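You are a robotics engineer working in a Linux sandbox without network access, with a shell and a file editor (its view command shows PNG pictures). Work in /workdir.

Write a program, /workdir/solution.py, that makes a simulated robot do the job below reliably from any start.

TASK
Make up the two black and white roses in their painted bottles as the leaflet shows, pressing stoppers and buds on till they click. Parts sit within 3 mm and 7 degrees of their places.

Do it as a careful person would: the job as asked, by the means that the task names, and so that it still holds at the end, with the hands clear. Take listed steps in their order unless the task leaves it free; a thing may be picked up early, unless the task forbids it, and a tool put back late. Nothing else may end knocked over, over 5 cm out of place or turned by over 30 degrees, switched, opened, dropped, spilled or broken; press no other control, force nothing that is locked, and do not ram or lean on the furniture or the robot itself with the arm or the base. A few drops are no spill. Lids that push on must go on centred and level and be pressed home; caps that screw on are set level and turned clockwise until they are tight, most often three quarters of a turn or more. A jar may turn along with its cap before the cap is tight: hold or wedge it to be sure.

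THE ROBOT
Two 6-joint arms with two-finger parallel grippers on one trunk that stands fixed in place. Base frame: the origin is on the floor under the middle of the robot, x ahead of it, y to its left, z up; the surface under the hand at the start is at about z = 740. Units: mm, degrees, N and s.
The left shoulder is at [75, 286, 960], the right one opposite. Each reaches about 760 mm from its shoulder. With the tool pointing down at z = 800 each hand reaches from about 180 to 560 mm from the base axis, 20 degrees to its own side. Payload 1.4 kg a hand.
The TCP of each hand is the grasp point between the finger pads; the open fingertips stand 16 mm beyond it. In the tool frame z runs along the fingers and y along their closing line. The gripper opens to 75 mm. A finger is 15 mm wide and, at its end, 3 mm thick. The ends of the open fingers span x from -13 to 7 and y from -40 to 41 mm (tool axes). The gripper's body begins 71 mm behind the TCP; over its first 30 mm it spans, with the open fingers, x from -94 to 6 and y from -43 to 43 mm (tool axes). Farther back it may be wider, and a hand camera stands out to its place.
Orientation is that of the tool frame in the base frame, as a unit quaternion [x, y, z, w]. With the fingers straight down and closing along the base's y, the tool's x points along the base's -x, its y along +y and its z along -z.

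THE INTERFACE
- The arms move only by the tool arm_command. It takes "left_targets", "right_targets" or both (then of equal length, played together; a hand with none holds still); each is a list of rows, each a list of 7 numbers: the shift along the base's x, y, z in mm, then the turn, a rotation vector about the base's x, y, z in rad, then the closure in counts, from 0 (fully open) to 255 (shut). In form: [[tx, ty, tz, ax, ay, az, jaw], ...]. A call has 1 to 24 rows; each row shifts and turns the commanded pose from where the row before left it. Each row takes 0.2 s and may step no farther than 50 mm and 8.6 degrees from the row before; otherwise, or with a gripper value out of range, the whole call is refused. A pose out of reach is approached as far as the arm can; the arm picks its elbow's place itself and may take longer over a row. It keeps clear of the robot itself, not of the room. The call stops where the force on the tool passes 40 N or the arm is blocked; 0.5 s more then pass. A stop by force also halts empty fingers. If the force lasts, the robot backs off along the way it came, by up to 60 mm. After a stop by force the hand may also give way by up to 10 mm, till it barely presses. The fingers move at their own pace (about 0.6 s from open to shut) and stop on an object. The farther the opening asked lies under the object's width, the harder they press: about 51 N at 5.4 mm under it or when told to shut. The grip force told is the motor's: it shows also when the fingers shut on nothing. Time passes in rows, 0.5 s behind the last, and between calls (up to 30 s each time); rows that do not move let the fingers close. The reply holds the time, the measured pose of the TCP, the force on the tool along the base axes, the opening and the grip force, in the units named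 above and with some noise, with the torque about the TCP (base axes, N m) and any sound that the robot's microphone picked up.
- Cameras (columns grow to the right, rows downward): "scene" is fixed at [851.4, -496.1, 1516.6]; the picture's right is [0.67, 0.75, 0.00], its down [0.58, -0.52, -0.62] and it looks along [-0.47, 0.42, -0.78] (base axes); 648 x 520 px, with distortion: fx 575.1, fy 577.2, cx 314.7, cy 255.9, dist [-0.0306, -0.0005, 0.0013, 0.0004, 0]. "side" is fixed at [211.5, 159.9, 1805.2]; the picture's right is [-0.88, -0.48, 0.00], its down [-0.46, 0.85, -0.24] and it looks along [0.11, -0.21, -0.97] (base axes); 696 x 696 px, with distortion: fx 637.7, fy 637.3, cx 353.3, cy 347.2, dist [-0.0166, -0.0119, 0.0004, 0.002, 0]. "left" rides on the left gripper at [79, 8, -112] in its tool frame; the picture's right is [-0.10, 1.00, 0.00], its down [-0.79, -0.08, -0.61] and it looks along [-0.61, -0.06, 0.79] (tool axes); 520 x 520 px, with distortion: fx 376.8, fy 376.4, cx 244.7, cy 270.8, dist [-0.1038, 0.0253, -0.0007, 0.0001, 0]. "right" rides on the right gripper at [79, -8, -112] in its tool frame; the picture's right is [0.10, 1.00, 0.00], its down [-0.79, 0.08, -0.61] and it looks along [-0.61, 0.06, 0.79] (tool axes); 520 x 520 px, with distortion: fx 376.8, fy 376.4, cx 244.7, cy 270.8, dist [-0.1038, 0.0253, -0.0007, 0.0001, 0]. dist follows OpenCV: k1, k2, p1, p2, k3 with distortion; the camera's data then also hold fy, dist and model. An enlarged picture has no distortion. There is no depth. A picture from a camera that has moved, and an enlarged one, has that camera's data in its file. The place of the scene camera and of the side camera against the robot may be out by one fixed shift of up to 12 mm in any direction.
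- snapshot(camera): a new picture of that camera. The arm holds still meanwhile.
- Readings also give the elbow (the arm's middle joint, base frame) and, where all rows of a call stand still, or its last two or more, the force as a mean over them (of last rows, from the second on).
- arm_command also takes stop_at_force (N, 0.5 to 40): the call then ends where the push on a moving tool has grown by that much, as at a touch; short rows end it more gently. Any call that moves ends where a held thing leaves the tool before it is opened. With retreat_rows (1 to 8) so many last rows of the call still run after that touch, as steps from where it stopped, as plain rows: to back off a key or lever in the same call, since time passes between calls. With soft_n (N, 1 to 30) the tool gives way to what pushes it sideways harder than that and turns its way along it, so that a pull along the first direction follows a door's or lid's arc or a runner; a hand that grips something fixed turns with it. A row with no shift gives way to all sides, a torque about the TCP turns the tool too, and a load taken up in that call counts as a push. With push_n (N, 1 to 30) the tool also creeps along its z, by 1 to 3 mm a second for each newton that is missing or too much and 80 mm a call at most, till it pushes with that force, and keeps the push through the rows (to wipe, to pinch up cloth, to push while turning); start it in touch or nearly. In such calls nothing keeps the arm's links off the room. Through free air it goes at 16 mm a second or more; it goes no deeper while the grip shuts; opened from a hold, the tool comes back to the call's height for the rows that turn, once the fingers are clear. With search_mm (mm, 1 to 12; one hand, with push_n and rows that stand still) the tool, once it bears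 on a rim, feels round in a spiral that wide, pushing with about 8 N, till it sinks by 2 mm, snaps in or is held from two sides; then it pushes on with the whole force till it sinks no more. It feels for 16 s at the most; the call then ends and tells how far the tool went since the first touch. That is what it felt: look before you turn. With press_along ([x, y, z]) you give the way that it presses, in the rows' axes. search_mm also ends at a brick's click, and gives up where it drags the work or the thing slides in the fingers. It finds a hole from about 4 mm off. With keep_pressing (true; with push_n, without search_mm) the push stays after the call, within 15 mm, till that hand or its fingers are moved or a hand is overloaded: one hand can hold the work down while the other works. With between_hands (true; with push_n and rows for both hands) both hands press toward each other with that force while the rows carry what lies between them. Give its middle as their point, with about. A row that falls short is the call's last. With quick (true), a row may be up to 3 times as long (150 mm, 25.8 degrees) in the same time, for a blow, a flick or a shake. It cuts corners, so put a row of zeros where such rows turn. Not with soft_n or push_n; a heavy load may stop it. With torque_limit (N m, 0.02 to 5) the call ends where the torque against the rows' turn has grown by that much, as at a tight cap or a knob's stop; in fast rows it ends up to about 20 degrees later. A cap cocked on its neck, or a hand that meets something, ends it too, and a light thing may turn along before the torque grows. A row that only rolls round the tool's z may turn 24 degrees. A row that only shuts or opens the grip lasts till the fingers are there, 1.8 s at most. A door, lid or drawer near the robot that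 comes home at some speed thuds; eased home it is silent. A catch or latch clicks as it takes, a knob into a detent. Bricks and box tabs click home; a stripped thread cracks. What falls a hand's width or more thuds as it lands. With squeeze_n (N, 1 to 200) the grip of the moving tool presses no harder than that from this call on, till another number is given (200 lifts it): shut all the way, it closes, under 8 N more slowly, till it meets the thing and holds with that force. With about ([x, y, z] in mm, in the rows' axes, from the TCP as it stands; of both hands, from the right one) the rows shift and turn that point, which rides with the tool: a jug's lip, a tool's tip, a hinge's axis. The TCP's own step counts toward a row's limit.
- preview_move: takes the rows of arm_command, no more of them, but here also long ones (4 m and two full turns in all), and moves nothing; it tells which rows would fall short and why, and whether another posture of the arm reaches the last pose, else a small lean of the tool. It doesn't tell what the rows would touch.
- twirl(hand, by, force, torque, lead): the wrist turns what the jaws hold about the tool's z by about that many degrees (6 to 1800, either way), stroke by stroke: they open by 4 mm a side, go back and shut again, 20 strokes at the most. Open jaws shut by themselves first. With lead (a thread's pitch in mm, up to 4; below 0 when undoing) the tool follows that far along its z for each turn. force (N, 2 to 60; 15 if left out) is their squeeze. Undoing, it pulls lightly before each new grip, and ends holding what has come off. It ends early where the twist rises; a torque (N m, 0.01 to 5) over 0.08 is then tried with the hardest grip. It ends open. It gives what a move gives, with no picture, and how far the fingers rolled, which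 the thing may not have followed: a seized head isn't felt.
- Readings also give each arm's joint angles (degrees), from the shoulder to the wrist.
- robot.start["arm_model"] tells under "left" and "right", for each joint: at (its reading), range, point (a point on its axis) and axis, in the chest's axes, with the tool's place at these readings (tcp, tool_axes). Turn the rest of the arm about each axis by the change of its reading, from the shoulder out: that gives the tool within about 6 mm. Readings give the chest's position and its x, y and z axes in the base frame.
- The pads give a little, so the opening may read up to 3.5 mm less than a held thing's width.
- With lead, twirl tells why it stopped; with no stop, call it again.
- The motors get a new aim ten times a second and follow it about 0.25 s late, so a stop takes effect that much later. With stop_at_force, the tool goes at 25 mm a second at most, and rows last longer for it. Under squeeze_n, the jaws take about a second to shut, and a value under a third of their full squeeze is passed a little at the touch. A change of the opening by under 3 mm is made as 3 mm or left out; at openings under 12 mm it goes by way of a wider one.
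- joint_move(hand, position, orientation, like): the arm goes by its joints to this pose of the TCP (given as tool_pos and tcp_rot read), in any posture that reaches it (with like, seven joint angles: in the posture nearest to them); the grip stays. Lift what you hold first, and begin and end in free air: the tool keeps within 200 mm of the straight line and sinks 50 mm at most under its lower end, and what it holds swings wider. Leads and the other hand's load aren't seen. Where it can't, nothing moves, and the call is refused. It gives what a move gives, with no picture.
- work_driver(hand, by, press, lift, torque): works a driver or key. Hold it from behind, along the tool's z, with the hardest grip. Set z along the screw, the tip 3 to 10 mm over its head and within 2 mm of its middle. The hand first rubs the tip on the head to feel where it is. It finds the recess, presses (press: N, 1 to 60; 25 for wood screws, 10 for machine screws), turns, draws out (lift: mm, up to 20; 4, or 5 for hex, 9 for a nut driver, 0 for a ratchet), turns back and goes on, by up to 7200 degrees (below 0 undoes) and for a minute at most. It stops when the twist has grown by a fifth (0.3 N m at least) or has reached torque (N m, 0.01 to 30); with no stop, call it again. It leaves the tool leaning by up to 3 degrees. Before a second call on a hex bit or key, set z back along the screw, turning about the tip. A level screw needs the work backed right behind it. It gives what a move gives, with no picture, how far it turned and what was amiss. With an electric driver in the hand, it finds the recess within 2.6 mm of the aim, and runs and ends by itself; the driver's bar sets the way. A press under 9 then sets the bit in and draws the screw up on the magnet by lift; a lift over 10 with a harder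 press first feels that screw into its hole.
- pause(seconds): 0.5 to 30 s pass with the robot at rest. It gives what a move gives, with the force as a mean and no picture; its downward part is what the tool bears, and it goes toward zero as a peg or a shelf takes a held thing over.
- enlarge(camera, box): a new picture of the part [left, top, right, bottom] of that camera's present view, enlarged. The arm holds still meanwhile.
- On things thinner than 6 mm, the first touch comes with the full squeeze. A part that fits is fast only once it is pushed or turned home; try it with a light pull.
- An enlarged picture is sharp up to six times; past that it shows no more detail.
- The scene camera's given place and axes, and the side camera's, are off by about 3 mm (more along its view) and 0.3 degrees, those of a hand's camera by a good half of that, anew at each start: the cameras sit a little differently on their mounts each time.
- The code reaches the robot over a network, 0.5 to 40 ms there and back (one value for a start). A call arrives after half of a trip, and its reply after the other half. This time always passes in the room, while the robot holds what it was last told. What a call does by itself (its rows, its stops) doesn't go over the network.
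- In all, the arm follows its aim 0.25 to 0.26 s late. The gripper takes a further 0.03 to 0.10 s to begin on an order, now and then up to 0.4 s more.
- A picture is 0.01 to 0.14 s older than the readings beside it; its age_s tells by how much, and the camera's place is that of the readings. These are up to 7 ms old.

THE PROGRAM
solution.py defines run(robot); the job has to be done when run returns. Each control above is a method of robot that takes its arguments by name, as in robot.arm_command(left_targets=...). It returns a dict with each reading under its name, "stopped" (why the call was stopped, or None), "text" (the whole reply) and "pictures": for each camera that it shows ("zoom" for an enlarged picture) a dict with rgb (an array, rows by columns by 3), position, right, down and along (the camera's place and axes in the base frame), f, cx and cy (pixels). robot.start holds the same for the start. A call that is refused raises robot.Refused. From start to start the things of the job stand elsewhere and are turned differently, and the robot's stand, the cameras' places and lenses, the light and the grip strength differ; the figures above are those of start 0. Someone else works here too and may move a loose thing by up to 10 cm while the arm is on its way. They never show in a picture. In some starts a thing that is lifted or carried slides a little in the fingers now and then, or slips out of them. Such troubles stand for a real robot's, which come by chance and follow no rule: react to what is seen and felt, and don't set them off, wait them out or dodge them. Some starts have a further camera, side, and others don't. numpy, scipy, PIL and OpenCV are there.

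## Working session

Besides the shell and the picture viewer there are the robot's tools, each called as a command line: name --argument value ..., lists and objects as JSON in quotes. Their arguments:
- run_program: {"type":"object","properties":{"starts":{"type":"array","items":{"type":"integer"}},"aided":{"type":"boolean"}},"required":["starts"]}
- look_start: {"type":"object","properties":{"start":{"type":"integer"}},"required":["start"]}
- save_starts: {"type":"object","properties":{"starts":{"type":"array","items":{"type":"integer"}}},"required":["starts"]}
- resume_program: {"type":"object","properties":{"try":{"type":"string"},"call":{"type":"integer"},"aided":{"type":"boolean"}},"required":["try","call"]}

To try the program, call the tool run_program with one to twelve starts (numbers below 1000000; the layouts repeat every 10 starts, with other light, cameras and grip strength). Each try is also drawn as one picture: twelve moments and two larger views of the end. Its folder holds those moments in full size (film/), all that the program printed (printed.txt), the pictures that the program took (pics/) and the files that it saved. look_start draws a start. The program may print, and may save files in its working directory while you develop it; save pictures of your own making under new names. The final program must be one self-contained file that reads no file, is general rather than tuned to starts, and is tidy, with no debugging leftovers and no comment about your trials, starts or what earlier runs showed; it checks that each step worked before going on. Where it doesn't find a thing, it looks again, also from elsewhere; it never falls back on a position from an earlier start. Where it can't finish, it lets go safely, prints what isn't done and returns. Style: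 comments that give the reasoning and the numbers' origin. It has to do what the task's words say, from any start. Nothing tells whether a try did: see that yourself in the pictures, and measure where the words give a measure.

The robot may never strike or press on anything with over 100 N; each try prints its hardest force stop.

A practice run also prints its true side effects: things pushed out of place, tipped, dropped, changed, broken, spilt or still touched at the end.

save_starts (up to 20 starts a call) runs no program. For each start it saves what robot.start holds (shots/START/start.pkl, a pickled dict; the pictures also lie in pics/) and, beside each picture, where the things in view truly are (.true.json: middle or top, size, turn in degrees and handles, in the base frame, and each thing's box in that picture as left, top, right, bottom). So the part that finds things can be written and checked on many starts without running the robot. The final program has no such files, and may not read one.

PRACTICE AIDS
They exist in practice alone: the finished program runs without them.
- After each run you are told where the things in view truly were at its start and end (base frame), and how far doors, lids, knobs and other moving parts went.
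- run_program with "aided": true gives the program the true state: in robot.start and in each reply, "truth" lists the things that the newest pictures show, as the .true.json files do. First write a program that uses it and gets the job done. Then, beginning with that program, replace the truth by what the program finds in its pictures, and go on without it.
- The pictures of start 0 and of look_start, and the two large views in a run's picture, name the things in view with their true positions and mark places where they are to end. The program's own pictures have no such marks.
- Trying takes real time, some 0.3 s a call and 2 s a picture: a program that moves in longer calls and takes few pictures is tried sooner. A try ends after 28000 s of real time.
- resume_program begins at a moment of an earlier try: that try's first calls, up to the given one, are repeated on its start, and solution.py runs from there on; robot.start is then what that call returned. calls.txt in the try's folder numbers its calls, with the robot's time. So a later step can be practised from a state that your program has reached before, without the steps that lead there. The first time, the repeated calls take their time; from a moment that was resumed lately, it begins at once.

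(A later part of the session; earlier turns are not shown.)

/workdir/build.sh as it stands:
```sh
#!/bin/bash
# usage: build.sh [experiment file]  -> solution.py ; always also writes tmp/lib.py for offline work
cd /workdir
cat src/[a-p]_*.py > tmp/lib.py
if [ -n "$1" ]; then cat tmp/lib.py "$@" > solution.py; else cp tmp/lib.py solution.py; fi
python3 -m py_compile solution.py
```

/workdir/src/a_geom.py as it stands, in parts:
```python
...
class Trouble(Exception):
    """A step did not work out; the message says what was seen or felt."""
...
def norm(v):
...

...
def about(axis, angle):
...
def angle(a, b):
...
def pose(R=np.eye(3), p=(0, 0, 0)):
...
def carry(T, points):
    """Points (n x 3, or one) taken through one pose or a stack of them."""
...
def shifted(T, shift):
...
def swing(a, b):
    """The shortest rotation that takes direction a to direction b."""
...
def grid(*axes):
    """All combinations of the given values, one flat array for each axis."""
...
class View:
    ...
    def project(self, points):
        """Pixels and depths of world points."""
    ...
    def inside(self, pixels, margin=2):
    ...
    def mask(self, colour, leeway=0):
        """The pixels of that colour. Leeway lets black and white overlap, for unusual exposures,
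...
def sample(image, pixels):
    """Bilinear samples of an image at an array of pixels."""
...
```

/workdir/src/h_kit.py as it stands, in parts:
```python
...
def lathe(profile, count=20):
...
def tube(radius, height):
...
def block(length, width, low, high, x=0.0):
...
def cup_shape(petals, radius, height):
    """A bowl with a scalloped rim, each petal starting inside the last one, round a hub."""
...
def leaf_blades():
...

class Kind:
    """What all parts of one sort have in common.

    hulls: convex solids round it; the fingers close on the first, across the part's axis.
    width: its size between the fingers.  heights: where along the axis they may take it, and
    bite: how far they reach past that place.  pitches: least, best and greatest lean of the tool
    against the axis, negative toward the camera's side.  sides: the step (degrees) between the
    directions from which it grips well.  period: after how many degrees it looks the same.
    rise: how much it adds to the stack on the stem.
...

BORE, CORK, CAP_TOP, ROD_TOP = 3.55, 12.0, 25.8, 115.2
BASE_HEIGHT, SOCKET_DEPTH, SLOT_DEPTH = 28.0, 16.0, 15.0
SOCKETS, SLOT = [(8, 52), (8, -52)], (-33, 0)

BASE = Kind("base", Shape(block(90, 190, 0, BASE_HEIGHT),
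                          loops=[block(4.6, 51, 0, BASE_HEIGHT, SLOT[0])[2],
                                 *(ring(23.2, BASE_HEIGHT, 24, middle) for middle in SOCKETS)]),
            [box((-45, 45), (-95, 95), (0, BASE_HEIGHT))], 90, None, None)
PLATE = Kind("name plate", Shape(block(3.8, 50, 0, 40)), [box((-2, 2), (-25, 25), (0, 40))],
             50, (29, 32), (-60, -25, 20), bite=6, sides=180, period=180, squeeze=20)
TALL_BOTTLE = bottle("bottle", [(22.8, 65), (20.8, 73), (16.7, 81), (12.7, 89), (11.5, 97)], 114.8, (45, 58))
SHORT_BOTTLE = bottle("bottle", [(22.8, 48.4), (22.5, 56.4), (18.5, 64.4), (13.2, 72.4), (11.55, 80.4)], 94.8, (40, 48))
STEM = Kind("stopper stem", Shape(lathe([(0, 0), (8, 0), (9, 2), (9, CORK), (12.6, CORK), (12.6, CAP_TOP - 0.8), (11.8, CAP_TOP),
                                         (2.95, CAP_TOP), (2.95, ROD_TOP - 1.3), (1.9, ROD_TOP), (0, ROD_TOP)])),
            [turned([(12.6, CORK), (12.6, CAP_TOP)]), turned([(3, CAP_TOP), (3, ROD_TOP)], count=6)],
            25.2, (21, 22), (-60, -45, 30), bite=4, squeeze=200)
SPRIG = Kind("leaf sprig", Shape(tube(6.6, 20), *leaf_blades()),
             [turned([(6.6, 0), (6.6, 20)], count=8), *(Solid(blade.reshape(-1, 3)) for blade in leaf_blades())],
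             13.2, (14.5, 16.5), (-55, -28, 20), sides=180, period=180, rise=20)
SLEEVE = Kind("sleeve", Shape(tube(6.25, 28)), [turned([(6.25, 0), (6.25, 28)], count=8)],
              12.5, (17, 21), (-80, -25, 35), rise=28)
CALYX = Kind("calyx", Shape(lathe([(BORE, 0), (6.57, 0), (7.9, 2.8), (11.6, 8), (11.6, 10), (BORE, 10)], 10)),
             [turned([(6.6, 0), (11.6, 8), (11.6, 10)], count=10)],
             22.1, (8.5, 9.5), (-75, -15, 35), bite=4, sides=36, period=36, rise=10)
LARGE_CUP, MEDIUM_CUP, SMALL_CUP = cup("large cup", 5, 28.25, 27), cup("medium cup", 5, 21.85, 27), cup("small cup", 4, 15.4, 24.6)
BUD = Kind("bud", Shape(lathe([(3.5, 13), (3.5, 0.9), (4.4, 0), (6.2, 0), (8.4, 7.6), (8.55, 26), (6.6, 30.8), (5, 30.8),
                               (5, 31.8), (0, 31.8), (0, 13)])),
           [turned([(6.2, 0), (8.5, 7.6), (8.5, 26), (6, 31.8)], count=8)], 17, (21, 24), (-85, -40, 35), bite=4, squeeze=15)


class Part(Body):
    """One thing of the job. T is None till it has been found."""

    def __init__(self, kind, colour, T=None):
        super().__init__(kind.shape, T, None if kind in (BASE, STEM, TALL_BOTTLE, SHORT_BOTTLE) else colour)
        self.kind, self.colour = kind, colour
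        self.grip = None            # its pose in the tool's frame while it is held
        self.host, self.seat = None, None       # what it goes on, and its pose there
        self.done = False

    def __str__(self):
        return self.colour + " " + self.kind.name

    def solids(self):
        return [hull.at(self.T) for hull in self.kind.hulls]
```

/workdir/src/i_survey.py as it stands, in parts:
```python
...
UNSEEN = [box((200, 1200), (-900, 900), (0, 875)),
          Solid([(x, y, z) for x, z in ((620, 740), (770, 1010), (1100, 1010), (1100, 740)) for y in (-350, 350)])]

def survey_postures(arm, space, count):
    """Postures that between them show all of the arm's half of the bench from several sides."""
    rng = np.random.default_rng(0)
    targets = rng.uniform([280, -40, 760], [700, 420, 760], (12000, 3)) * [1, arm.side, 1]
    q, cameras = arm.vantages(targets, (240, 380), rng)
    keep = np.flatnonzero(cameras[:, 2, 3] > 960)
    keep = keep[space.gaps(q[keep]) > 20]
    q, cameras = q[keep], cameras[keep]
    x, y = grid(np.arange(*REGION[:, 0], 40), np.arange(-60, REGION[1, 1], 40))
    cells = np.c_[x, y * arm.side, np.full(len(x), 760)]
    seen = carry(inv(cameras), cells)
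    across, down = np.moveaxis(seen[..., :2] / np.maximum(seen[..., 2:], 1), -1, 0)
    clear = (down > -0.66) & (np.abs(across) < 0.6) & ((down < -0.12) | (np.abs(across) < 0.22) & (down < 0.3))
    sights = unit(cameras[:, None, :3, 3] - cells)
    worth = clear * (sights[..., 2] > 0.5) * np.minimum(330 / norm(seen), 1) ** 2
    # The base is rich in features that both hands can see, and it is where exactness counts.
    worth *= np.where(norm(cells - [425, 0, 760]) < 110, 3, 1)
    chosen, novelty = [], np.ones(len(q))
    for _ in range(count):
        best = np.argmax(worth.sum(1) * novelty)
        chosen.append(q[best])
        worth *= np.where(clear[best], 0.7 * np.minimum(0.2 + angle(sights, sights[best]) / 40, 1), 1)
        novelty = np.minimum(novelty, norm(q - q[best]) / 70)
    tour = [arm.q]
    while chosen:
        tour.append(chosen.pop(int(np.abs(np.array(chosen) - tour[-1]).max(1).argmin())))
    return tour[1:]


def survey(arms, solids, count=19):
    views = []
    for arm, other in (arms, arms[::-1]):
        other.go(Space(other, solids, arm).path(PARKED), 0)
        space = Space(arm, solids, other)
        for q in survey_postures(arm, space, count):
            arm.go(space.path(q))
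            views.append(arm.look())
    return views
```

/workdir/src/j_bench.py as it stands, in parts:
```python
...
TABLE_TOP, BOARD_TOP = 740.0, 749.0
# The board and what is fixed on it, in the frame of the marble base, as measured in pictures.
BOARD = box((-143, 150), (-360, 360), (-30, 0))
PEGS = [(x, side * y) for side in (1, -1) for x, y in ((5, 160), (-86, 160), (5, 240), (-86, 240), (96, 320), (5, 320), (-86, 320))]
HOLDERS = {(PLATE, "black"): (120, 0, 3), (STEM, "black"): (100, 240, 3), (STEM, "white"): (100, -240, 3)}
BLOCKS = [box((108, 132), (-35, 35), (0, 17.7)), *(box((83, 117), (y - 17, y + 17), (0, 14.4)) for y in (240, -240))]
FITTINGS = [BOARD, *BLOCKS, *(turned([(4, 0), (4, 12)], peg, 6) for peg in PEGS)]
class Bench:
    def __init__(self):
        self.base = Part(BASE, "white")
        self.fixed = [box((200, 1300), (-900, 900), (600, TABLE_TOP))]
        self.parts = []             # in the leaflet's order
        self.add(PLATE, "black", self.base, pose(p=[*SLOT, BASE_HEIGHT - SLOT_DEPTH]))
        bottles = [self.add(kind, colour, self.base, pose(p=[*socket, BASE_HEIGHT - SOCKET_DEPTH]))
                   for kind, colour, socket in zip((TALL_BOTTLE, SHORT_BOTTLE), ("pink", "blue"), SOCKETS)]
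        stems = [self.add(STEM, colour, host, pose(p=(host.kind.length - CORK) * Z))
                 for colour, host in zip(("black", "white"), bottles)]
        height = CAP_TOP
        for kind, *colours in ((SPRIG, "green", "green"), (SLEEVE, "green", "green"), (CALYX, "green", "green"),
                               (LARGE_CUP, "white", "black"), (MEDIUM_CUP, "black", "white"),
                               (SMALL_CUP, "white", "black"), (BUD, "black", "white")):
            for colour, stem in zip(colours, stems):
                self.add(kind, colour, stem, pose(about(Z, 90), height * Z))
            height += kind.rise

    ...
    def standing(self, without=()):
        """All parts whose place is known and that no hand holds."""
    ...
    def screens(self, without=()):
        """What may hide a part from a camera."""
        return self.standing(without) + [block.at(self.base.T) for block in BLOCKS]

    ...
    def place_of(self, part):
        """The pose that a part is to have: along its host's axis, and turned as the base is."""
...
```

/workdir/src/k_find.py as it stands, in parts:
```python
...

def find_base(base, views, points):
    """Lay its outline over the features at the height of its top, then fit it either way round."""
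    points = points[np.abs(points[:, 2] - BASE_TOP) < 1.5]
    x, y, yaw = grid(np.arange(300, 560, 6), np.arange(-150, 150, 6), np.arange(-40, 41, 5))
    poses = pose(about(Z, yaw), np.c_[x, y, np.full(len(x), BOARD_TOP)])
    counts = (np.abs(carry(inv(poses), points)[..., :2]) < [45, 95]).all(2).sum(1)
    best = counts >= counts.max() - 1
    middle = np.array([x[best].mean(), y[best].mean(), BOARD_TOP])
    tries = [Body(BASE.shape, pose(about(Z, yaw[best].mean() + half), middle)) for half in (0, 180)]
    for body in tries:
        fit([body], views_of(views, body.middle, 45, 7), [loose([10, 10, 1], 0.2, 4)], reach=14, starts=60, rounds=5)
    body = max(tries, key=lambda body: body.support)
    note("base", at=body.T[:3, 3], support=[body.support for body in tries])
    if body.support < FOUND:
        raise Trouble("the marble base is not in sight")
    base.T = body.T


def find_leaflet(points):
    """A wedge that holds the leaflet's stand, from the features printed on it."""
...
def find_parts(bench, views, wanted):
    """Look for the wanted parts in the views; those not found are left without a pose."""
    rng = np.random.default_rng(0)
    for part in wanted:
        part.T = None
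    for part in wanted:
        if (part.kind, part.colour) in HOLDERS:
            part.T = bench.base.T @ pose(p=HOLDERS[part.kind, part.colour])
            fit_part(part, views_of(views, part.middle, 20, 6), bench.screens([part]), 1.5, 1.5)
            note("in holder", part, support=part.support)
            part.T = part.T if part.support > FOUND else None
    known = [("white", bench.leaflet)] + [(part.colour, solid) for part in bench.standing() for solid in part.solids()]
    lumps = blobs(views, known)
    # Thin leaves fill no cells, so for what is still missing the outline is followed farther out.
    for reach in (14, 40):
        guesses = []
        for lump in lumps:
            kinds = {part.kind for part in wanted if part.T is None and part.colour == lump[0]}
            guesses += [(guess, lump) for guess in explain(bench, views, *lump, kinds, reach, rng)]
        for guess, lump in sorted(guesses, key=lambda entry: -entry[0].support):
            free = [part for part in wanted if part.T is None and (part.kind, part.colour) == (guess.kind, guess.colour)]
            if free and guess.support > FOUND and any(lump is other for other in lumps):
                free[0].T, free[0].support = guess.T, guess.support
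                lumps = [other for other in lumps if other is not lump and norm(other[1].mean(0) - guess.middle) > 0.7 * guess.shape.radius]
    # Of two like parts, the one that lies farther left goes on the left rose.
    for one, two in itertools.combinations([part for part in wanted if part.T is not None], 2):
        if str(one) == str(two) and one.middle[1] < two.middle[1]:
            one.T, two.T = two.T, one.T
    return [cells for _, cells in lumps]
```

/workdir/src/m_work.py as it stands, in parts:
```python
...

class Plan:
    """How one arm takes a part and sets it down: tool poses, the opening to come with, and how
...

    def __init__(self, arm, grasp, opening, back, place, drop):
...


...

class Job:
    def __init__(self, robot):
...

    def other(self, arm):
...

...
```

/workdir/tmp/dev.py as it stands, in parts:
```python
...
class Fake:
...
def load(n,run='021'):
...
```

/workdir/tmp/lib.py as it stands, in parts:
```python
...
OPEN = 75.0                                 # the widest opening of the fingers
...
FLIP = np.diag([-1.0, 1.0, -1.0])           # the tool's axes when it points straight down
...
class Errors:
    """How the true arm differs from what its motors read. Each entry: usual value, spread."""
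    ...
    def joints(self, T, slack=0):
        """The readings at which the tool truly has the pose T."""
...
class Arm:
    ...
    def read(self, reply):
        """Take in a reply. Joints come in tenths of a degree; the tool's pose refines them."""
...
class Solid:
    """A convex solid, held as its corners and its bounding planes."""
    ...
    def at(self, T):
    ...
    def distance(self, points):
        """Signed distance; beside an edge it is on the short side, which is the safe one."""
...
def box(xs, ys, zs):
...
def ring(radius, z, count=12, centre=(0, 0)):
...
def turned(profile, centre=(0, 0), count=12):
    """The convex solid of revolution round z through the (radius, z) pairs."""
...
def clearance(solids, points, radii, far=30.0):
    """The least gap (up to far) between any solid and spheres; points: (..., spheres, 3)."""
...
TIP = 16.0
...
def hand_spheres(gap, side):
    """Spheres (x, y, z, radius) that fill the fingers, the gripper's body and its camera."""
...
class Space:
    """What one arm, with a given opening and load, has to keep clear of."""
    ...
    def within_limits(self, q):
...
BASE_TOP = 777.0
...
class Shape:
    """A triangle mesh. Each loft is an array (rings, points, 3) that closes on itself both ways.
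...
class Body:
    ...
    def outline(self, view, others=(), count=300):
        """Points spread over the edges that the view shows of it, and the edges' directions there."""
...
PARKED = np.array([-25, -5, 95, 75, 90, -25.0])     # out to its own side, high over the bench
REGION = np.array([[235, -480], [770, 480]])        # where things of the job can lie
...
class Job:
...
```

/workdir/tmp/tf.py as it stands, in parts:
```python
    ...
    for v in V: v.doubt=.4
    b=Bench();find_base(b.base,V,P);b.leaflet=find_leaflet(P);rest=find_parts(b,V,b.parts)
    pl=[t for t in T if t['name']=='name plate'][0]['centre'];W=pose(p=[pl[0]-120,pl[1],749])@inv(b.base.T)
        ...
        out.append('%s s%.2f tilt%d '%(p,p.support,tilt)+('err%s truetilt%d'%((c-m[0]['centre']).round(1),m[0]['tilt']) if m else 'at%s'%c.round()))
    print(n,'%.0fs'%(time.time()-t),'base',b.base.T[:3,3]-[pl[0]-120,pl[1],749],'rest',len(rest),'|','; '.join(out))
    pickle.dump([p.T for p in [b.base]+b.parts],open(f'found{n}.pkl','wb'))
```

View /workdir/tmp/a.png

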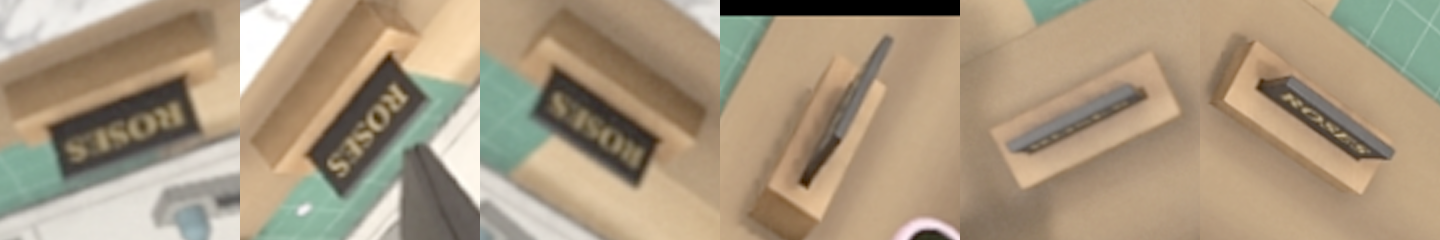

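```bash
cd /workdir && cp -r src tmp/src_old && python3 - <<'E'
s=open('src/h_kit.py').read()
a=s.index("class Kind:");b=s.index("BORE, CORK")
s=s[:a]+'''class Hold:
    """A way to hold a part: the fingers close across its axis, on the hull with that number.

    width: its size between the fingers.  heights: where along the axis they may take it, and
    bite: how far they should reach past that place.  pitches: least, best and greatest lean of the
    tool against the axis, negative toward the camera's side.  sides: the first direction from
    which it grips well and the step to the next (degrees).  cost: how much it is second best.
    """

    def __init__(self, width, heights, pitches, bite=5, sides=(0, 6), hull=0, cost=0):
        self.width, self.heights, self.pitches = width, heights, pitches
        self.bite, self.sides, self.hull, self.cost = bite, sides, hull, cost

    def grasps(self, rng, count, any_pitch):
        """Random poses of the tool in the part's frame, and a cost for each."""
        least, best, greatest = self.pitches
        pitch = rng.uniform(*((-180, 180) if any_pitch else (least, greatest)), count)
        short = self.bite * rng.uniform(-1, 1, count).clip(0)
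        R = about(Z, self.sides[0] + self.sides[1] * rng.integers(360, size=count)) @ about(Y, pitch) @ FLIP
        places = np.outer(rng.uniform(*self.heights, count), Z) - (TIP - self.bite + short)[:, None] * R[..., 2]
        return pose(R, places), self.cost + 12 * short / self.bite + (0 if any_pitch else 0.4 * np.abs(pitch - best))


class Kind:
    """What all parts of one sort have in common.

    hulls: convex solids round it.  period: after how many degrees it looks the same.
    squeeze: the grip (N) that it is held with.  rise: how much it adds to the stack on the stem.
    """

    def __init__(self, name, shape, hulls, holds, period=0, squeeze=12, rise=0):
        self.name, self.shape, self.hulls, self.holds = name, shape, hulls, holds
        self.period, self.squeeze, self.rise = period, squeeze, rise
        self.length = shape.vertices[:, 2].max()
        self.end_over_end = pose(about(X, 180), self.length * Z)
        wrap = ConvexHull(shape.vertices)
        self.rim = shape.vertices[wrap.vertices]
        # It can rest on each facet of its wrapping that has its centre of gravity over it.
        centre = np.average(shape.triangles.mean(1), 0, shape.areas)
        downs, offsets = wrap.equations[:, :3], wrap.equations[:, 3]
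        feet = centre - (downs @ centre + offsets)[:, None] * downs
        self.rests = downs[(feet @ downs.T + offsets).max(1) < 0.02]
        # A few dozen points, well spread over its skin, stand for it when it is carried.
        start, end = shape.vertices[shape.ends.T]
        points = np.vstack([start + share * (end - start) for share in (0, 0.3, 0.7)])
        self.skin = points[:1]
        while len(self.skin) < 36:
            self.skin = np.vstack([self.skin, points[norm(points[:, None] - self.skin).min(1).argmax()]])

    def apart(self, R, other):
        """By how many degrees orientations differ, as far as that shows in the outline."""
        tilt = angle(R[..., 2], other[:, 2])
        return np.maximum(tilt, 90 - np.abs(angle(R[..., 0], other[:, 0]) - 90)) if self.period == 180 else tilt


def bottle(shoulder, top, heights):
    wall = [(21.3, 0), (22.8, 2), *shoulder, (11.5, top - 6), (12.3, top - 5), (12.3, top)]
    shape = Shape(lathe([(0, 0), *wall, (9.05, top), (9.05, top - 25), (0, top - 25)], 24))
    hulls = [turned([(22.8, 0), *shoulder[:-1]]), turned([(11.5, top - 22), (11.5, top)])]
    return Kind("bottle", shape, hulls, [Hold(45.4, heights, (-80, -25, 35), 12)], squeeze=40)


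def cup(name, petals, radius, height):
    hull = turned([(6.6, 0), (0.7 * radius, 0.25 * height), (radius, 0.8 * height), (radius, height)])
    hold = Hold(2 * radius - 1, (height - 4.5, height - 3), (-65, -20, 35), sides=(0, 18 if petals % 2 else 6))
    return Kind(name, cup_shape(petals, radius, height), [hull], [hold], 360 // petals, squeeze=9, rise=6)


'''+s[b:]
a=s.index("BASE = Kind(");b=s.index("class Part(")
s=s[:a]+'''BASE = Kind("base", Shape(block(90, 190, 0, BASE_HEIGHT),
                          loops=[block(4.6, 51, 0, BASE_HEIGHT, SLOT[0])[2],
                                 *(ring(23.2, BASE_HEIGHT, 24, middle) for middle in SOCKETS)]),
            [box((-45, 45), (-95, 95), (0, BASE_HEIGHT))], [], 180)
PLATE = Kind("name plate", Shape(block(3.8, 50, 0, 40)), [box((-2, 2), (-25, 25), (0, 40))],
             [Hold(50, (29, 32), (-60, -25, 20), 6, (0, 180)), Hold(3.8, (32, 34), (-45, -25, 20), 9, (90, 180), cost=15)],
             180, squeeze=20)
TALL_BOTTLE = bottle([(22.8, 65), (20.8, 73), (16.7, 81), (12.7, 89), (11.5, 97)], 114.8, (42, 58))
SHORT_BOTTLE = bottle([(22.8, 48.4), (22.5, 56.4), (18.5, 64.4), (13.2, 72.4), (11.55, 80.4)], 94.8, (36, 48))
STEM = Kind("stopper stem", Shape(lathe([(0, 0), (8, 0), (9, 2), (9, CORK), (12.6, CORK), (12.6, CAP_TOP - 0.8), (11.8, CAP_TOP),
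                                         (2.95, CAP_TOP), (2.95, ROD_TOP - 1.3), (1.9, ROD_TOP), (0, ROD_TOP)])),
            [turned([(12.6, CORK), (12.6, CAP_TOP)]), turned([(3, CAP_TOP), (3, ROD_TOP)], count=6)],
            [Hold(25.2, (21, 22), (-60, -45, 30), 4)], squeeze=30)
SPRIG = Kind("leaf sprig", Shape(tube(6.6, 20), *leaf_blades()),
             [turned([(6.6, 0), (6.6, 20)], count=8), *(Solid(blade.reshape(-1, 3)) for blade in leaf_blades())],
             [Hold(13.2, (14.5, 16.5), (-55, -28, 20))], 180, rise=20)
SLEEVE = Kind("sleeve", Shape(tube(6.25, 28)), [turned([(6.25, 0), (6.25, 28)], count=8)],
              [Hold(12.5, (17, 21), (-65, -25, 35))], rise=28)
CALYX = Kind("calyx", Shape(lathe([(BORE, 0), (6.57, 0), (7.9, 2.8), (11.6, 8), (11.6, 10), (BORE, 10)], 10)),
             [turned([(6.6, 0), (11.6, 8), (11.6, 10)], count=10)],
             [Hold(22.1, (8.5, 9.5), (-65, -15, 35), 4, (0, 36))], 36, rise=10)
LARGE_CUP, MEDIUM_CUP, SMALL_CUP = cup("large cup", 5, 28.25, 27), cup("medium cup", 5, 21.85, 27), cup("small cup", 4, 15.4, 24.6)
BUD = Kind("bud", Shape(lathe([(3.5, 13), (3.5, 0.9), (4.4, 0), (6.2, 0), (8.4, 7.6), (8.55, 26), (6.6, 30.8), (5, 30.8),
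                               (5, 31.8), (0, 31.8), (0, 13)])),
           [turned([(6.2, 0), (8.5, 7.6), (8.5, 26), (6, 31.8)], count=8)],
           [Hold(17, (21, 24), (-70, -30, 35), 4)], squeeze=15)


'''+s[b:]
s=s.replace("""        self.done = False
""","""        self.done = False
        self.last_seen = np.array([425, 0, 760])
""")
open('src/h_kit.py','w').write(s)

s=open('src/j_bench.py').read()
s=s.replace("""        self.fixed = [box((200, 1300), (-900, 900), (600, TABLE_TOP))]
""","""        self.board = None           # the frame of the FITTINGS
        self.leaflet, self.clutter = UNSEEN[1], []
""")
s=s.replace("""[block.at(self.base.T) for block in BLOCKS]""","""[block.at(self.board) for block in BLOCKS]""")
s=s.replace("""        return self.fixed + [solid.at(self.base.T) for solid in FITTINGS] + \\
            [solid for part in self.standing(without) for solid in part.solids()]""","""        return [TABLE, *BEYOND, self.leaflet, *self.clutter, *(solid.at(self.board) for solid in FITTINGS),
                *(solid for part in self.standing(without) for solid in part.solids())]""")
s=s.replace("""# The board and what is fixed on it, in the frame of the marble base, as measured in pictures.
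""","""TABLE = box((200, 1300), (-900, 900), (600, TABLE_TOP))
# What has not been looked at counts as solid. On their way the arms also keep above the height of
# the small parts, since these may have been moved.
BEYOND = [box((200, 1300), (490, 900), (0, 875)), box((200, 1300), (-900, -490), (0, 875)), box((790, 1300), (-900, 900), (0, 1010))]
LOW_GROUND = box((200, 1300), (-900, 900), (600, BOARD_TOP + 28))
# The board and what is fixed on it, as measured in pictures from where the marble base first stands.
""")
open('src/j_bench.py','w').write(s)

s=open('src/k_find.py').read()
a=s.index("def find_base");b=s.index("    counts = ")
s=s[:a]+'''def find_base(base, views):
    """Lay its outline over what looks white at the height of its top, then fit it either way round."""
    points = np.stack(grid(np.arange(230, 640, 12), np.arange(-300, 300, 12), [BASE_TOP]), 1)
    white = seen = 0
    for view in views:
        pixels, depth = view.project(points)
        shown = view.inside(pixels) & (depth > 50) & (sample(view.clear, pixels) > 0)
        white, seen = white + shown * sample(view.mask("white").astype(np.uint8), pixels).astype(int), seen + shown
    points = points[white > 0.55 * seen + 1]
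    x, y, yaw = grid(np.arange(280, 590, 6), np.arange(-200, 200, 6), np.arange(-40, 41, 8))
    poses = pose(about(Z, yaw), np.c_[x, y, np.full(len(x), BOARD_TOP)])
'''+s[b:]
s=s.replace("bench.base.T @ pose(p=HOLDERS","bench.board @ pose(p=HOLDERS")
s=s.replace("    return [cells for _, cells in lumps]","""    # Whatever else is big enough to be real is kept clear of. Blobs come out somewhat too large.
    middles = np.array([part.middle for part in bench.standing()])
    hulls = [Solid(cells.mean(0) + 0.9 * (cells - cells.mean(0)) * [1, 1, 0.8] + rng.normal(size=cells.shape) * 0.1)
             for _, cells in lumps if len(cells) > 400]
    bench.clutter = [hull for hull in (box(*zip(hull.low, hull.high)) for hull in hulls) if hull.distance(middles).min() > 20]""")
a=s.index("    # Whatever else is big enough")
s=s[:a]+'''    # Whatever else is big enough to be real is kept clear of. Blobs come out somewhat too large.
    boxes = [box(*np.percentile(cells, [3, 97], 0).T + [0, 0.1]) for _, cells in lumps if len(cells) > 400]
    middles = np.array([part.middle for part in bench.standing()])
    bench.clutter = [solid for solid in boxes if solid.distance(middles).min() > 25]
'''
open('src/k_find.py','w').write(s)

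s=open('src/i_survey.py').read()
s=s.replace("def survey_postures(arm, space, count):","def survey_postures(arm, space, count, focus, rng):")
s=s.replace('''several sides."""
    rng = np.random.default_rng(0)
''','''several sides,
    and the surroundings of the focus best."""
''')
s=s.replace("""    # The base is rich in features that both hands can see, and it is where exactness counts.
    worth *= np.where(norm(cells - [425, 0, 760]) < 110, 3, 1)""","""    worth *= np.where(norm((cells - focus)[:, :2]) < 110, 3, 1)""")
s=s.replace("def survey(arms, solids, count=19):","def survey(arms, solids, count, focus, rng):")
s=s.replace("survey_postures(arm, space, count):\n            arm.go","survey_postures(arm, space, count, focus, rng):\n            arm.go")
open('src/i_survey.py','w').write(s)
E
cat > src/l_grip.py <<'E'


# --------------------------------------------------------------------------------------
# Choosing a grip. Thousands of random ones are sifted by reach and by clearance.
# --------------------------------------------------------------------------------------

HOVER = 14.0        # mm over its hole or the stem's tip at which a part is first looked at
LET_GO = 6.0        # mm by which the fingers open to let go
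LIFT = 45.0         # mm by which a part is raised from the bench before it is carried


def backed(T, distance):
    """Tool poses drawn back along the fingers."""
    return shifted(T, -distance * T[..., :3, 2])


class Plan:
    """How one arm takes a part and where it lets go of it.

    grasp: the tool in the part's frame.  opening: of the fingers as they come.  goal: the part's
    pose at the end.  drop: how far above its place it must be let go for the fingers to stay
    clear; None if it is only set aside, to be gripped anew.
    """

    def __init__(self, cost, arm, hold, grasp, opening, goal, drop=None):
        self.cost, self.arm, self.hold, self.grasp = cost, arm, hold, grasp
        self.opening, self.goal, self.drop = opening, goal, drop


class Planner:
    """Plans for one part on the bench as it stands."""

    def __init__(self, bench, arms, part, rng):
        self.bench, self.arms, self.part, self.kind, self.rng = bench, arms, part, part.kind, rng
        self.solids = bench.solids([part])
        self.floors = [solid for solid in self.solids if solid.high[2] < BOARD_TOP + 3]
        self.things = [solid for solid in self.solids if solid not in self.floors]

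    @staticmethod
    def strain(arm, poses):
        """A cost for little room at the joints' ends, which corrections need; inf out of reach."""
        q = arm.errors.joints(poses)
        room = np.minimum(q - np.maximum(arm.limits[:, 0], [-180, -180, 45, -180, 0, -180]), arm.limits[:, 1] - q).min(-1)
        return np.where(Space(arm, []).within_limits(q), np.maximum(18 - room, 0), np.inf)

    @staticmethod
    def gaps(arm, poses, solids, opening):
        q = arm.errors.joints(poses)
        return Space(arm, solids, gap=opening).gaps(q.reshape(-1, 6), 12.0).reshape(q.shape[:-1])

    def access(self, arm, poses, opening):
        """A cost for little room round the fingers as they come to tool poses; inf if there is none."""
        room = np.zeros(len(poses))
        rows = np.flatnonzero(self.gaps(arm, poses, self.floors, opening) > 1.2)
        way = [backed(poses[rows], d) for d in (0, 8, 20, 45, 70)] + [shifted(poses[rows], d * Z) for d in (20, LIFT)]
        room[rows] = self.gaps(arm, np.stack(way), self.things, opening).min(0)
        return np.where(room > 1, 40 / np.maximum(room, 1), np.inf)

    def takes(self, arm, hold, T, grasps, costs, enough):
        """The rows of the grasps that work on the part at T, with their openings and costs."""
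        picks = T @ grasps
        costs = costs + 0.7 * self.strain(arm, picks) + 0.1 * angle(picks[:, :3, 2], -Z)
        order = np.argsort(costs)[:np.isfinite(costs).sum()]
        beside = [hull for n, hull in enumerate(self.kind.hulls) if n != hold.hull]
        found = np.zeros((0, 3))
        for spare, tested in ((16, 4 * enough), (16, 12 * enough), (9, 16 * enough)):
            rows, opening = np.setdiff1d(order[:tested], found[:, 0]), min(hold.width + spare, OPEN)
            for hulls, gap, need in ((beside, hold.width, 1), (beside, opening, 2), ([self.kind.hulls[hold.hull]], opening, 2)):
                hand = hand_spheres(gap, arm.side)
                rows = rows[clearance(hulls, carry(grasps[rows], hand[:, :3]), hand[:, 3]) > need]
            totals = costs[rows] + self.access(arm, picks[rows], opening) + 16 - spare
            found = np.vstack([found, np.c_[rows, np.full(len(rows), opening), totals][np.isfinite(totals)]])
            if len(found) >= enough:
                break
        return found[:, 0].astype(int), found[:, 1], found[:, 2]

    def direct(self, T):
        """The best plan that takes the part from T straight to its place, or None."""
        plans, count, travel = [], 6000, self.bench.travel(self.part)
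        heights = np.r_[0.5:12:2, np.linspace(13, max(travel, 13) + HOVER, 2 + int(travel / 12))]
        for hold, arm in itertools.product(self.kind.holds, self.arms):
            grasps, costs = hold.grasps(self.rng, count, False)
            step = {PLATE: 0, SPRIG: 180}.get(self.kind, 1)
            goals = self.bench.place_of(self.part) @ pose(about(Z, step * self.rng.integers(360, size=count)))
            places = goals @ grasps
            costs += 1.5 * self.strain(arm, np.stack([places, shifted(places, (travel + HOVER) * Z)])).sum(0)
            rows, openings, costs = self.takes(arm, hold, T, grasps, costs, 40)
            opening = hold.width + LET_GO
            clear = self.gaps(arm, shifted(places[rows], heights[:, None, None] * Z), self.solids, opening) > 1
            drops = heights[np.argmax(np.logical_and.accumulate(clear[::-1])[::-1], 0)]
            leaving = np.stack([backed(shifted(places[rows], drops[:, None] * Z), d) for d in (8, 20, 45)])
            good = clear[-1] & (drops < min(travel - 5, 12)) & (self.gaps(arm, leaving, self.solids, opening).min(0) > 0.5)
            plans += [Plan(costs[i] + 1.2 * drops[i], arm, hold, grasps[rows[i]], openings[i], goals[rows[i]], drops[i])
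                      for i in np.flatnonzero(good)]
        return min(plans, key=lambda plan: plan.cost, default=None)

    def set_downs(self, arm, hold, grasps, openings, costs):
        """Plans that leave the part, held by one of the grasps, at rest on a free spot of the board."""
        rng, count = self.rng, 8000
        which = rng.integers(len(grasps), size=count)
        downs = np.where(rng.random((count, 1)) < 0.5, -Z, rng.choice(self.kind.rests, count))
        R = about(Z, rng.uniform(0, 360, count)) @ swing(downs, -Z)
        spots = carry(self.bench.board, rng.uniform([-95, -320, 0], [110, 320, 0], (count, 3)))
        spots -= R @ self.kind.shape.middle * [1, 1, 0] + np.outer((R[:, 2] @ self.kind.rim.T).min(1), Z)
        goals = pose(R, spots)
        puts = goals @ grasps[which]
        costs = costs[which] + 0.7 * self.strain(arm, puts) + 0.1 * angle(puts[:, :3, 2], -Z)
        # The more room it has there, the more ways there are to grip it.
        rows = np.flatnonzero(np.isfinite(costs))
        room = clearance([solid for solid in self.things if solid.high[2] > BOARD_TOP], carry(goals[rows], self.kind.skin), 0.0)
        costs[rows] += np.where(room > 14, 30 - room, np.inf)
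        plans = []
        for upright in (True, False):
            own = np.where((R[:, 2, 2] > 0.99) == upright, costs + rng.uniform(0, 15, count), np.inf)
            rows = np.argsort(own)[:min(np.isfinite(own).sum(), 200)]
            totals = costs[rows] + self.access(arm, puts[rows], hold.width + LET_GO)
            plans += [Plan(total, arm, hold, grasps[which[row]], openings[which[row]], goals[row])
                      for row, total in zip(rows, totals) if total < np.inf][:12]
        return plans

    def best_set_down(self, plans):
        """The plan after which the part is easiest to put in its place, or else nearest upright."""
        plans.sort(key=lambda plan: plan.cost + 0.2 * angle(plan.goal[:3, 2], Z))
        scored = []
        for plan in plans[:24]:
            after = self.direct(plan.goal)
            scored.append((plan.cost + (after.cost if after else 200 + angle(plan.goal[:3, 2], Z)), plan))
            if sum(score < 200 for score, _ in scored) >= 3:
                break
        if not scored:
            raise Trouble("no grip reaches the %s" % self.part)
        return min(scored, key=lambda entry: entry[0])[1]

    def plan(self):
        part = self.part
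        if self.kind is SLEEVE:
            # Its ends are alike: whichever suits better is the top.
            ends = [(self.direct(T), T) for T in (part.T, part.T @ SLEEVE.end_over_end)]
            part.T = min(ends, key=lambda end: end[0].cost if end[0] else 999 - end[1][2, 2])[1]
        plan = self.direct(part.T)
        if plan:
            return plan
        plans = []
        for hold, arm in itertools.product(self.kind.holds, self.arms):
            grasps, costs = hold.grasps(self.rng, 12000, True)
            rows, openings, costs = self.takes(arm, hold, part.T, grasps, costs, 150)
            plans += self.set_downs(arm, hold, grasps[rows], openings, costs) if len(rows) else []
        return self.best_set_down(plans)
E
sed -i '/^HOVER = /d;/^LET_GO = /d' src/m_work.py
python3 - <<'E'
s=open('/workdir/src/m_work.py').read()
a=s.index("class Plan:");b=s.index("class Job:")
open('/workdir/src/m_work.py','w').write(s[:a]+s[b:])
E
./build.sh tmp/spy.py; cd tmp; sed -i 's/find_base(b.base,V,P);/find_base(b.base,V);b.board=b.base.T;/; s/rest=find_parts/find_parts/; s/len(rest)/[(c.low.round(),c.high.round()) for c in b.clutter]/; s/pickle.dump(\[p.T for p in \[b.base\]+b.parts\]/pickle.dump([p.T for p in [b.base]+b.parts]+[[c.corners for c in b.clutter]]/' tf.py
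(python3 tf.py 30 31 32 33 34 > tfa.txt 2>&1 & python3 tf.py 35 36 37 38 39 > tfb.txt 2>&1; wait; cat tfa.txt tfb.txt | sed -E 's/green sleeve s[0-9.]+ tilt1(7|8)[0-9] err\[[^]]*\] truetilt0;//g; s/(black|white) bud s[0-9.]+ tilt[0-9]+ at\[[^]]*\];?//g; s/array//g; s/[a-z ]+ s0.[34][0-9] tilt[0-9]+ err[^;]*;//g' | cut -c1-300)
```

```text
30 22s base [-6.1   6.07 -0.13] rest [(([503., 376., 744.]), ([639., 476., 792.])), (([731., 405., 772.]), ([767., 476., 792.])), (([ 531., -480.,  744.]), ([ 678., -436.,  792.])), (([ 263., -480.,  744.]), ([ 395., -400.,  792.]))] |  
31 23s base [ 3.37 -0.73 -0.1 ] rest [(([511., 368., 744.]), ([655., 476., 792.])), (([ 531., -480.,  744.]), ([ 671., -444.,  792.])), (([ 263., -480.,  744.]), ([ 391., -412.,  792.]))] |  
32 16s base [-19.88   1.88  -0.06] rest [(([491., 372., 744.]), ([627., 476., 792.])), (([ 511., -480.,  744.]), ([ 647., -440.,  792.])), (([ 243., -480.,  744.]), ([ 371., -400.,  792.]))] |  
33 23s base [-1.77 -7.76 -0.17] rest [(([ 235., -424.,  744.]), ([267., 364., 792.])), (([563., 400., 744.]), ([707., 476., 792.])), (([ 567., -480.,  744.]), ([ 719., -404.,  792.])), (([ 299., -480.,  744.]), ([ 475., -376.,  792.]))] | white stopper stem s0.43 tilt0 at[ 575. -195.  810.];  
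34 28s base [11.31 -5.17 -0.11] rest [(([235.,  84., 744.]), ([239., 252., 792.])), (([235., 352., 744.]), ([243., 435., 792.])), (([531., 316., 744.]), ([667., 472., 792.])), (([ 275., -480.,  744.]), ([ 351., -448.,  792.]))] |  
35 25s base [ 4.57  0.7  -0.17] rest [(([ 235., -440.,  744.]), ([275., 348., 792.])), (([563., 420., 744.]), ([711., 476., 792.])), (([ 583., -480.,  744.]), ([ 747., -400.,  792.])), (([ 315., -480.,  744.]), ([ 483., -360.,  792.]))] |  
36 20s base [-4.52 -0.34 -0.17] rest [(([507., 368., 744.]), ([643., 476., 792.])), (([ 523., -480.,  744.]), ([ 663., -440.,  792.])), (([ 255., -480.,  744.]), ([ 387., -408.,  792.]))] |  
37 17s base [-0.96 -4.06 -0.16] rest [(([519., 316., 744.]), ([655., 472., 792.])), (([ 259., -480.,  744.]), ([ 339., -444.,  792.]))] |  
38 21s base [-11.92   0.43  -0.15] rest [(([499., 416., 744.]), ([635., 476., 792.])), (([ 519., -480.,  744.]), ([ 691., -396.,  792.])), (([ 251., -480.,  744.]), ([ 419., -360.,  792.]))] |   
39 22s base [-3.15 11.28 -0.13] rest [(([ 235., -420.,  744.]), ([271.,  72., 792.])), (([235., 140., 744.]), ([263., 466., 792.])), (([547., 332., 744.]), ([687., 472., 792.])), (([ 597., -480.,  744.]), ([ 695., -472.,  792.])), (([ 319., -480.,  744.]), ([ 415., -440.,  792.]))] |    
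```

```bash
cd /workdir && python3 - <<'E'
s=open('src/k_find.py').read()
a=s.index("    # Whatever else is big enough")
s=s[:a]+'''    # Whatever else is big enough to be real is kept clear of. Blobs come out too large and too
    # tall, and those along the near border are the floor beyond the table's edge.
    boxes = [box(*np.percentile(cells, [3, 97], 0).T.clip(None, 780) + [0, 0.1]) for _, cells in lumps if len(cells) > 400]
    middles = np.array([part.middle for part in bench.standing()])
    bench.clutter = [solid for solid in boxes if solid.distance(middles).min() > 25 and solid.low[0] > REGION[0, 0]]
'''
open('src/k_find.py','w').write(s)
E
./build.sh tmp/spy.py; cd tmp; cat > tp.py <<'E'
from dev import *
import dev; dev.note=lambda *a,**k:None
def mkjob(n):
    d,V,P,T=load(n);job=Job(Fake(d['start']))
    for a,e in zip(job.arms,d['errs']): a.errors=Errors(a.side,a.given_mount,e);a.q=PARKED.copy()
    b=job.bench;Ts=pickle.load(open(f'found{n}.pkl','rb'))
    for p,t in zip([b.base]+b.parts,Ts): p.T=t
    b.leaflet=find_leaflet(P);b.board=b.base.T;b.clutter=[Solid(c.clip(None,780)) for c in Ts[-1] if c[:,0].min()>235]
    return job
def pitch(pl): return np.degrees(np.arctan2(pl.grasp[2,0],-pl.grasp[2,2]))
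def chain(job,p):
    s=[];T0=p.T
    for k in range(5):
        try: pl=Planner(job.bench,job.arms,p,job.rng).plan()
        except Trouble: return '[NONE %s %s]'%(p,'>'.join(s))
        if pl.drop is None: s.append('%s%d(t%d)'%(pl.arm.name[0],pitch(pl),angle(pl.goal[:3,2],Z)));p.T=pl.goal
        else: return '>'.join(s+['%s%d$%d'%(pl.arm.name[0],pitch(pl),pl.cost)])
    return '[LOOP %s %s]'%(p,'>'.join(s))
if __name__=='__main__':
  for n in sys.argv[1:]:
    job=mkjob(n);b=job.bench;out=[];t=time.time()
    for p in b.parts:
        T0=p.T
        for flip in ((0,1) if p.kind is BUD else (0,)):
            if flip: p.T=T0@BUD.end_over_end
            out.append(chain(job,p))
        p.T=b.place_of(p);p.done=True
    print(n,'%.0fs'%(time.time()-t),' '.join(out),flush=True)
E
(python3 tp.py 30 31 32 33 34 > tfa.txt 2>&1 & python3 tp.py 35 36 37 38 39 > tfb.txt 2>&1; wait; cat tfa.txt tfb.txt)
```

```text
30 20s l-31$10 l-82(t90)>l-52$25 r-33$10 l-44$15 r-44$14 l-28$6 r-17$43 l-26$7 r-30$9 l-22$11 r-21$8 r-37$14 l-33$12 l-24$15 r-22$14 r-38$26 l79(t74)>l-40$25 l-61$35 l99(t89)>l-61$25 r-99(t89)>r-69$26 l-64$45
31 30s l-46(t0)>l-25$6 l-25$6 r-24$6 l-43$15 r-43$15 l-39$13 r-33$11 l-27$7 r-26$10 l-25$10 r-20$9 r-39$15 l-37$16 r-51$31 r-23$15 r-37$27 r-28$21 l-64$29 l112(t89)>l-65$32 r99(t89)>r-68$28 r-69$28
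32 14s r-28$11 l-121(t90)>l-64$33 [NONE blue bottle ] l-45$15 r-44$15 l-28$13 r-27$28 l-26$8 r-24$6 l-22$9 r-18$7 r-35$13 l-32$14 l-24$15 r-26$16 l-22$18 r-20$25 l-69$26 l-63$25 r-69$26 r-69$31
33 21s l-39$15 l-51$55 r-24$7 l-43$15 r-44$14 [NONE green leaf sprig ] r-35$11 l-31$9 r-32$10 l-28$12 r-33$14 r-51$22 l-40$16 l62(t65)>l-32$33 r-33$20 l-31$21 l-47$35 l93(t89)>l-66$35 l-97(t89)>l-67$25 r-127(t89)>r-63$24 r66(t89)>r-64$26
34 17s r-25$7 l-24$6 r-25$6 l-43$14 r-44$15 l-42(t0)>l-37$14 r-30$8 r-33$10 r-24$6 l-37$16 r-19$7 r-33$12 l-47$19 r-33$20 r-19$13 r-35$24 r-39$25 l-67$37 l92(t89)>l-67$25 r95(t89)>r-60$33 r-64$36
35 14s l-46$61 l-31$9 r-24$6 l-43$14 r-44$14 l-29$32 r-54$23 [NONE green sleeve ] r-37$13 l-30$13 r-42$24 l-33$13 r-36$14 r-53$31 r-37$21 l-32$21 l-39$25 l-63$27 l-93(t89)>l-68$27 r-105(t89)>r-67$26 r-65$33
36 15s r-31$11 l-24$6 r-24$6 l-43$16 r-43$14 l-30$7 r-27$8 l-25$6 r-24$7 l-25$12 r-19$7 r-37$14 r-32$12 l-26$16 r-27$17 r-37$24 r-20$21 l-98(t89)>l-69$32 l-55$28 r-69$38 r-69$40
37 19s r-25$7 l-34$11 r-24$6 l-43$14 r-45$14 l-45$14 r-35$10 l-33$10 r-19$9 r-27$16 r-15$5 r-33$12 l-43$17 l-32$19 r-75(t65)>l-57$27 r-33$23 r-20$15 l-51$25 l-69$32 r-68$63 r100(t89)>r-66$26
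38 33s l-24$7 [LOOP pink bottle l-102(t90)>l-121(t180)>l-177(t180)>l174(t180)>l170(t180)] r-24$6 l-43$16 r-44$15 l-28$7 r-28$24 l-25$6 r-27$7 r-79(t59)>r-58$25 r-26$13 r-44$18 l-27$10 l-19$13 r-77(t65)>r-27$18 r-43$29 l-28$20 l-100(t89)>l-56$24 l86(t89)>l-69$27 r-66$30 r-61$24
39 16s r-38$15 l-31$9 r-24$6 l-43$15 r-44$15 l-47$26 r-31$12 l-35$11 r-26$7 l-36$16 r-26$12 r-40$16 r-47$20 l-37$22 r-36$22 r-40$25 r-32$21 l73(t89)>l-54$24 r-89(t89)>r-68$27 r98(t89)>r-68$28 r-68$42
```

```bash
cd /workdir && python3 - <<'E'
s=open('src/h_kit.py').read()
s=s.replace("""        self.rests = downs[(feet @ downs.T + offsets).max(1) < 0.02]""","""        self.rests = downs[((feet @ downs.T + offsets).max(1) < 0.02) & (downs[:, 2] < 0.5)]""")
open('src/h_kit.py','w').write(s)
E
./build.sh tmp/spy.py; cd tmp; python3 - <<'E'
from tp import *
for k in (PLATE,TALL_BOTTLE,STEM,SPRIG,SLEEVE,CALYX,LARGE_CUP,MEDIUM_CUP,SMALL_CUP,BUD): print(k.name,np.unique(angle(k.rests,-Z).round()))
for n,i in((32,2),(33,5),(35,7)):
    job=mkjob(n);b=job.bench
    for p in b.parts[:i]: p.T=b.place_of(p)
    p=b.parts[i];P=Planner(b,job.arms,p,job.rng);h=p.kind.holds[0];print(p,p.middle)
    for arm in job.arms:
        g,c=h.grasps(job.rng,12000,True);pk=p.T@g;ok=np.flatnonzero(np.isfinite(P.strain(arm,pk)))
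        fl=P.gaps(arm,pk[ok],P.floors,h.width+9);th=P.gaps(arm,pk[ok],P.things,h.width+9)
        hand=hand_spheres(h.width+9,arm.side);own=clearance(p.kind.hulls,carry(g[ok],hand[:,:3]),hand[:,3])
        print(arm.name,len(ok),(fl>1.2).sum(),(th>1).sum(),(own>2).sum(),((fl>1.2)&(th>1)&(own>2)).sum(),np.isfinite(P.access(arm,pk[ok],h.width+9)).sum(),len(P.takes(arm,h,p.T,g,c,150)[0]))
        if len(ok):
            k=ok[np.argmax(np.minimum(fl,th))];print('  best',np.minimum(fl,th).max(),[(s.low.round(),s.high.round()) for s in P.solids if P.gaps(arm,pk[[k]],[s],h.width+9)<3])
E
```

```text
name plate [ 0. 90.]
bottle [ 0. 90.]
stopper stem [ 0. 96.]
leaf sprig [  0.  42.  76.  90. 100. 117.]
sleeve [ 0. 90.]
calyx [ 0. 59.]
large cup [0.]
medium cup [ 0. 65.]
small cup [ 0. 33. 34. 59. 60. 72. 73. 74.]
bud [ 0. 90.]
blue bottle [621.19 -81.8  778.11]
left 514 32 19 514 3 0 0
  best 11.23729852383542 []
right 672 190 115 672 79 72 72
  best 12.0 []
green leaf sprig [655.   150.46 749.89]
left 847 27 56 0 0 7 0
  best 6.179630117705634 []
right 97 0 0 0 0 0 0
  best -39.22704648853403 [(array([ 200., -900.,  600.]), array([1300.,  900.,  740.])), (array([ 326., -324.,  719.]), array([627., 399., 749.])), (array([581.,   1., 749.]), array([606.,  71., 767.])), (array([427., -58., 749.]), array([519., 133., 777.])), (array([459.,  66., 761.]), array([505., 112., 850.])), (array([458., -38., 761.]), array([503.,   8., 833.])), (array([469., -26., 834.]), array([492.,  -3., 856.])), (array([468., -27., 856.]), array([493.,  -2., 869.])), (array([477., -17., 869.]), array([483., -12., 959.]))]
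green sleeve [324.93 272.67 745.65]
left 1405 20 227 1405 20 18 18
  best 2.9887491717447254 [(array([ 336., -315.,  718.]), array([630., 406., 749.]))]
right 1473 0 14 1473 0 0 0
  best -0.7370004607933052 [(array([ 200., -900.,  600.]), array([1300.,  900.,  740.])), (array([301., 194., 739.]), array([341., 238., 779.]))]
```

```bash
cd /workdir && python3 - <<'E'
s=open('src/l_grip.py').read()
a=s.index("        rng, count = self.rng, 8000");b=s.index("        R = about(Z, rng.uniform(0, 360, count)) @ swing")
s=s[:a]+'''        rng, count = self.rng, 12000
        rests = np.vstack([-Z, self.kind.rests])
        # The fingers have to come from above, and lie about level with each other.
        odds = (grasps[:, :3, 2] @ rests.T > 0.35) * np.exp(-(grasps[:, :3, 1] @ rests.T / 0.2) ** 2) + 1e-9
        odds[:, 0] *= 5
        which, rest = np.unravel_index(rng.choice(odds.size, count, p=odds.ravel() / odds.sum()), odds.shape)
        downs = rests[rest]
'''+s[b:]
s=s.replace("np.where(room > 14, 30 - room, np.inf)","np.where(room > 8, 30 - room, np.inf)")
s=s.replace("((16, 4 * enough), (16, 12 * enough), (9, 16 * enough))","((16, 4 * enough), (16, 12 * enough), (8, 30 * enough))")
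s=s.replace("((beside, hold.width, 1), (beside, opening, 2), ([self.kind.hulls[hold.hull]], opening, 2))","((beside, hold.width, 1), (beside, opening, 1), ([self.kind.hulls[hold.hull]], opening, 2))")
open('src/l_grip.py','w').write(s)
s=open('src/h_kit.py').read()
s=s.replace("[Hold(13.2, (14.5, 16.5), (-55, -28, 20))]","[Hold(13.2, (14.5, 16.5), (-55, -28, 20)), Hold(13.2, (17, 21), (-55, -28, 20), cost=25)]")
open('src/h_kit.py','w').write(s)
E
./build.sh tmp/spy.py; cd tmp; (python3 tp.py 32 33 > tfa.txt 2>&1 & python3 tp.py 35 38 > tfb.txt 2>&1; wait; cat tfa.txt tfb.txt)
```

```text
32 18s r-28$11 l-124(t89)>l-63$24 r-105(t90)>r-55$29 l-43$15 r-44$15 l-31$11 r-25$20 l-24$8 r-24$6 l-21$8 r-18$6 r-35$13 l-34$14 l-23$14 r-26$16 l-24$18 r-21$26 l-69$26 l-64$25 r-62$26 r-67$33
33 25s l-39$15 l-51$55 r-24$7 l-43$15 r-44$14 [NONE green leaf sprig ] r-33$11 l-29$8 r-33$10 l-28$12 r-33$14 r-55$24 l-39$15 l71(t65)>l-34$46 r-33$20 l-32$21 l-40$36 r-93(t89)>r-63$31 l-88(t89)>l-64$32 r-121(t89)>r-65$27 r60(t89)>l-61$29
35 17s l-46$54 l-31$9 r-24$6 l-43$14 r-44$14 l-32$26 r-50$23 [NONE green sleeve ] r-37$12 l-28$13 r-42$25 l-31$12 r-36$14 r-51$27 r-37$21 l-31$20 l-38$24 l-62$29 l102(t89)>l-62$30 r-90(t89)>r-63$25 r-64$34
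38 26s l-24$7 l-106(t90)>l-61$26 r-25$6 l-44$16 r-44$14 l-27$8 r-26$18 l-24$6 r-27$7 [NONE green calyx ] r-26$13 r-42$17 l-27$11 l-20$13 r-89(t65)>r-38$21 r-44$27 r-29$21 l-89(t89)>l-66$34 l96(t89)>l-67$35 r-64$27 r-61$24
```

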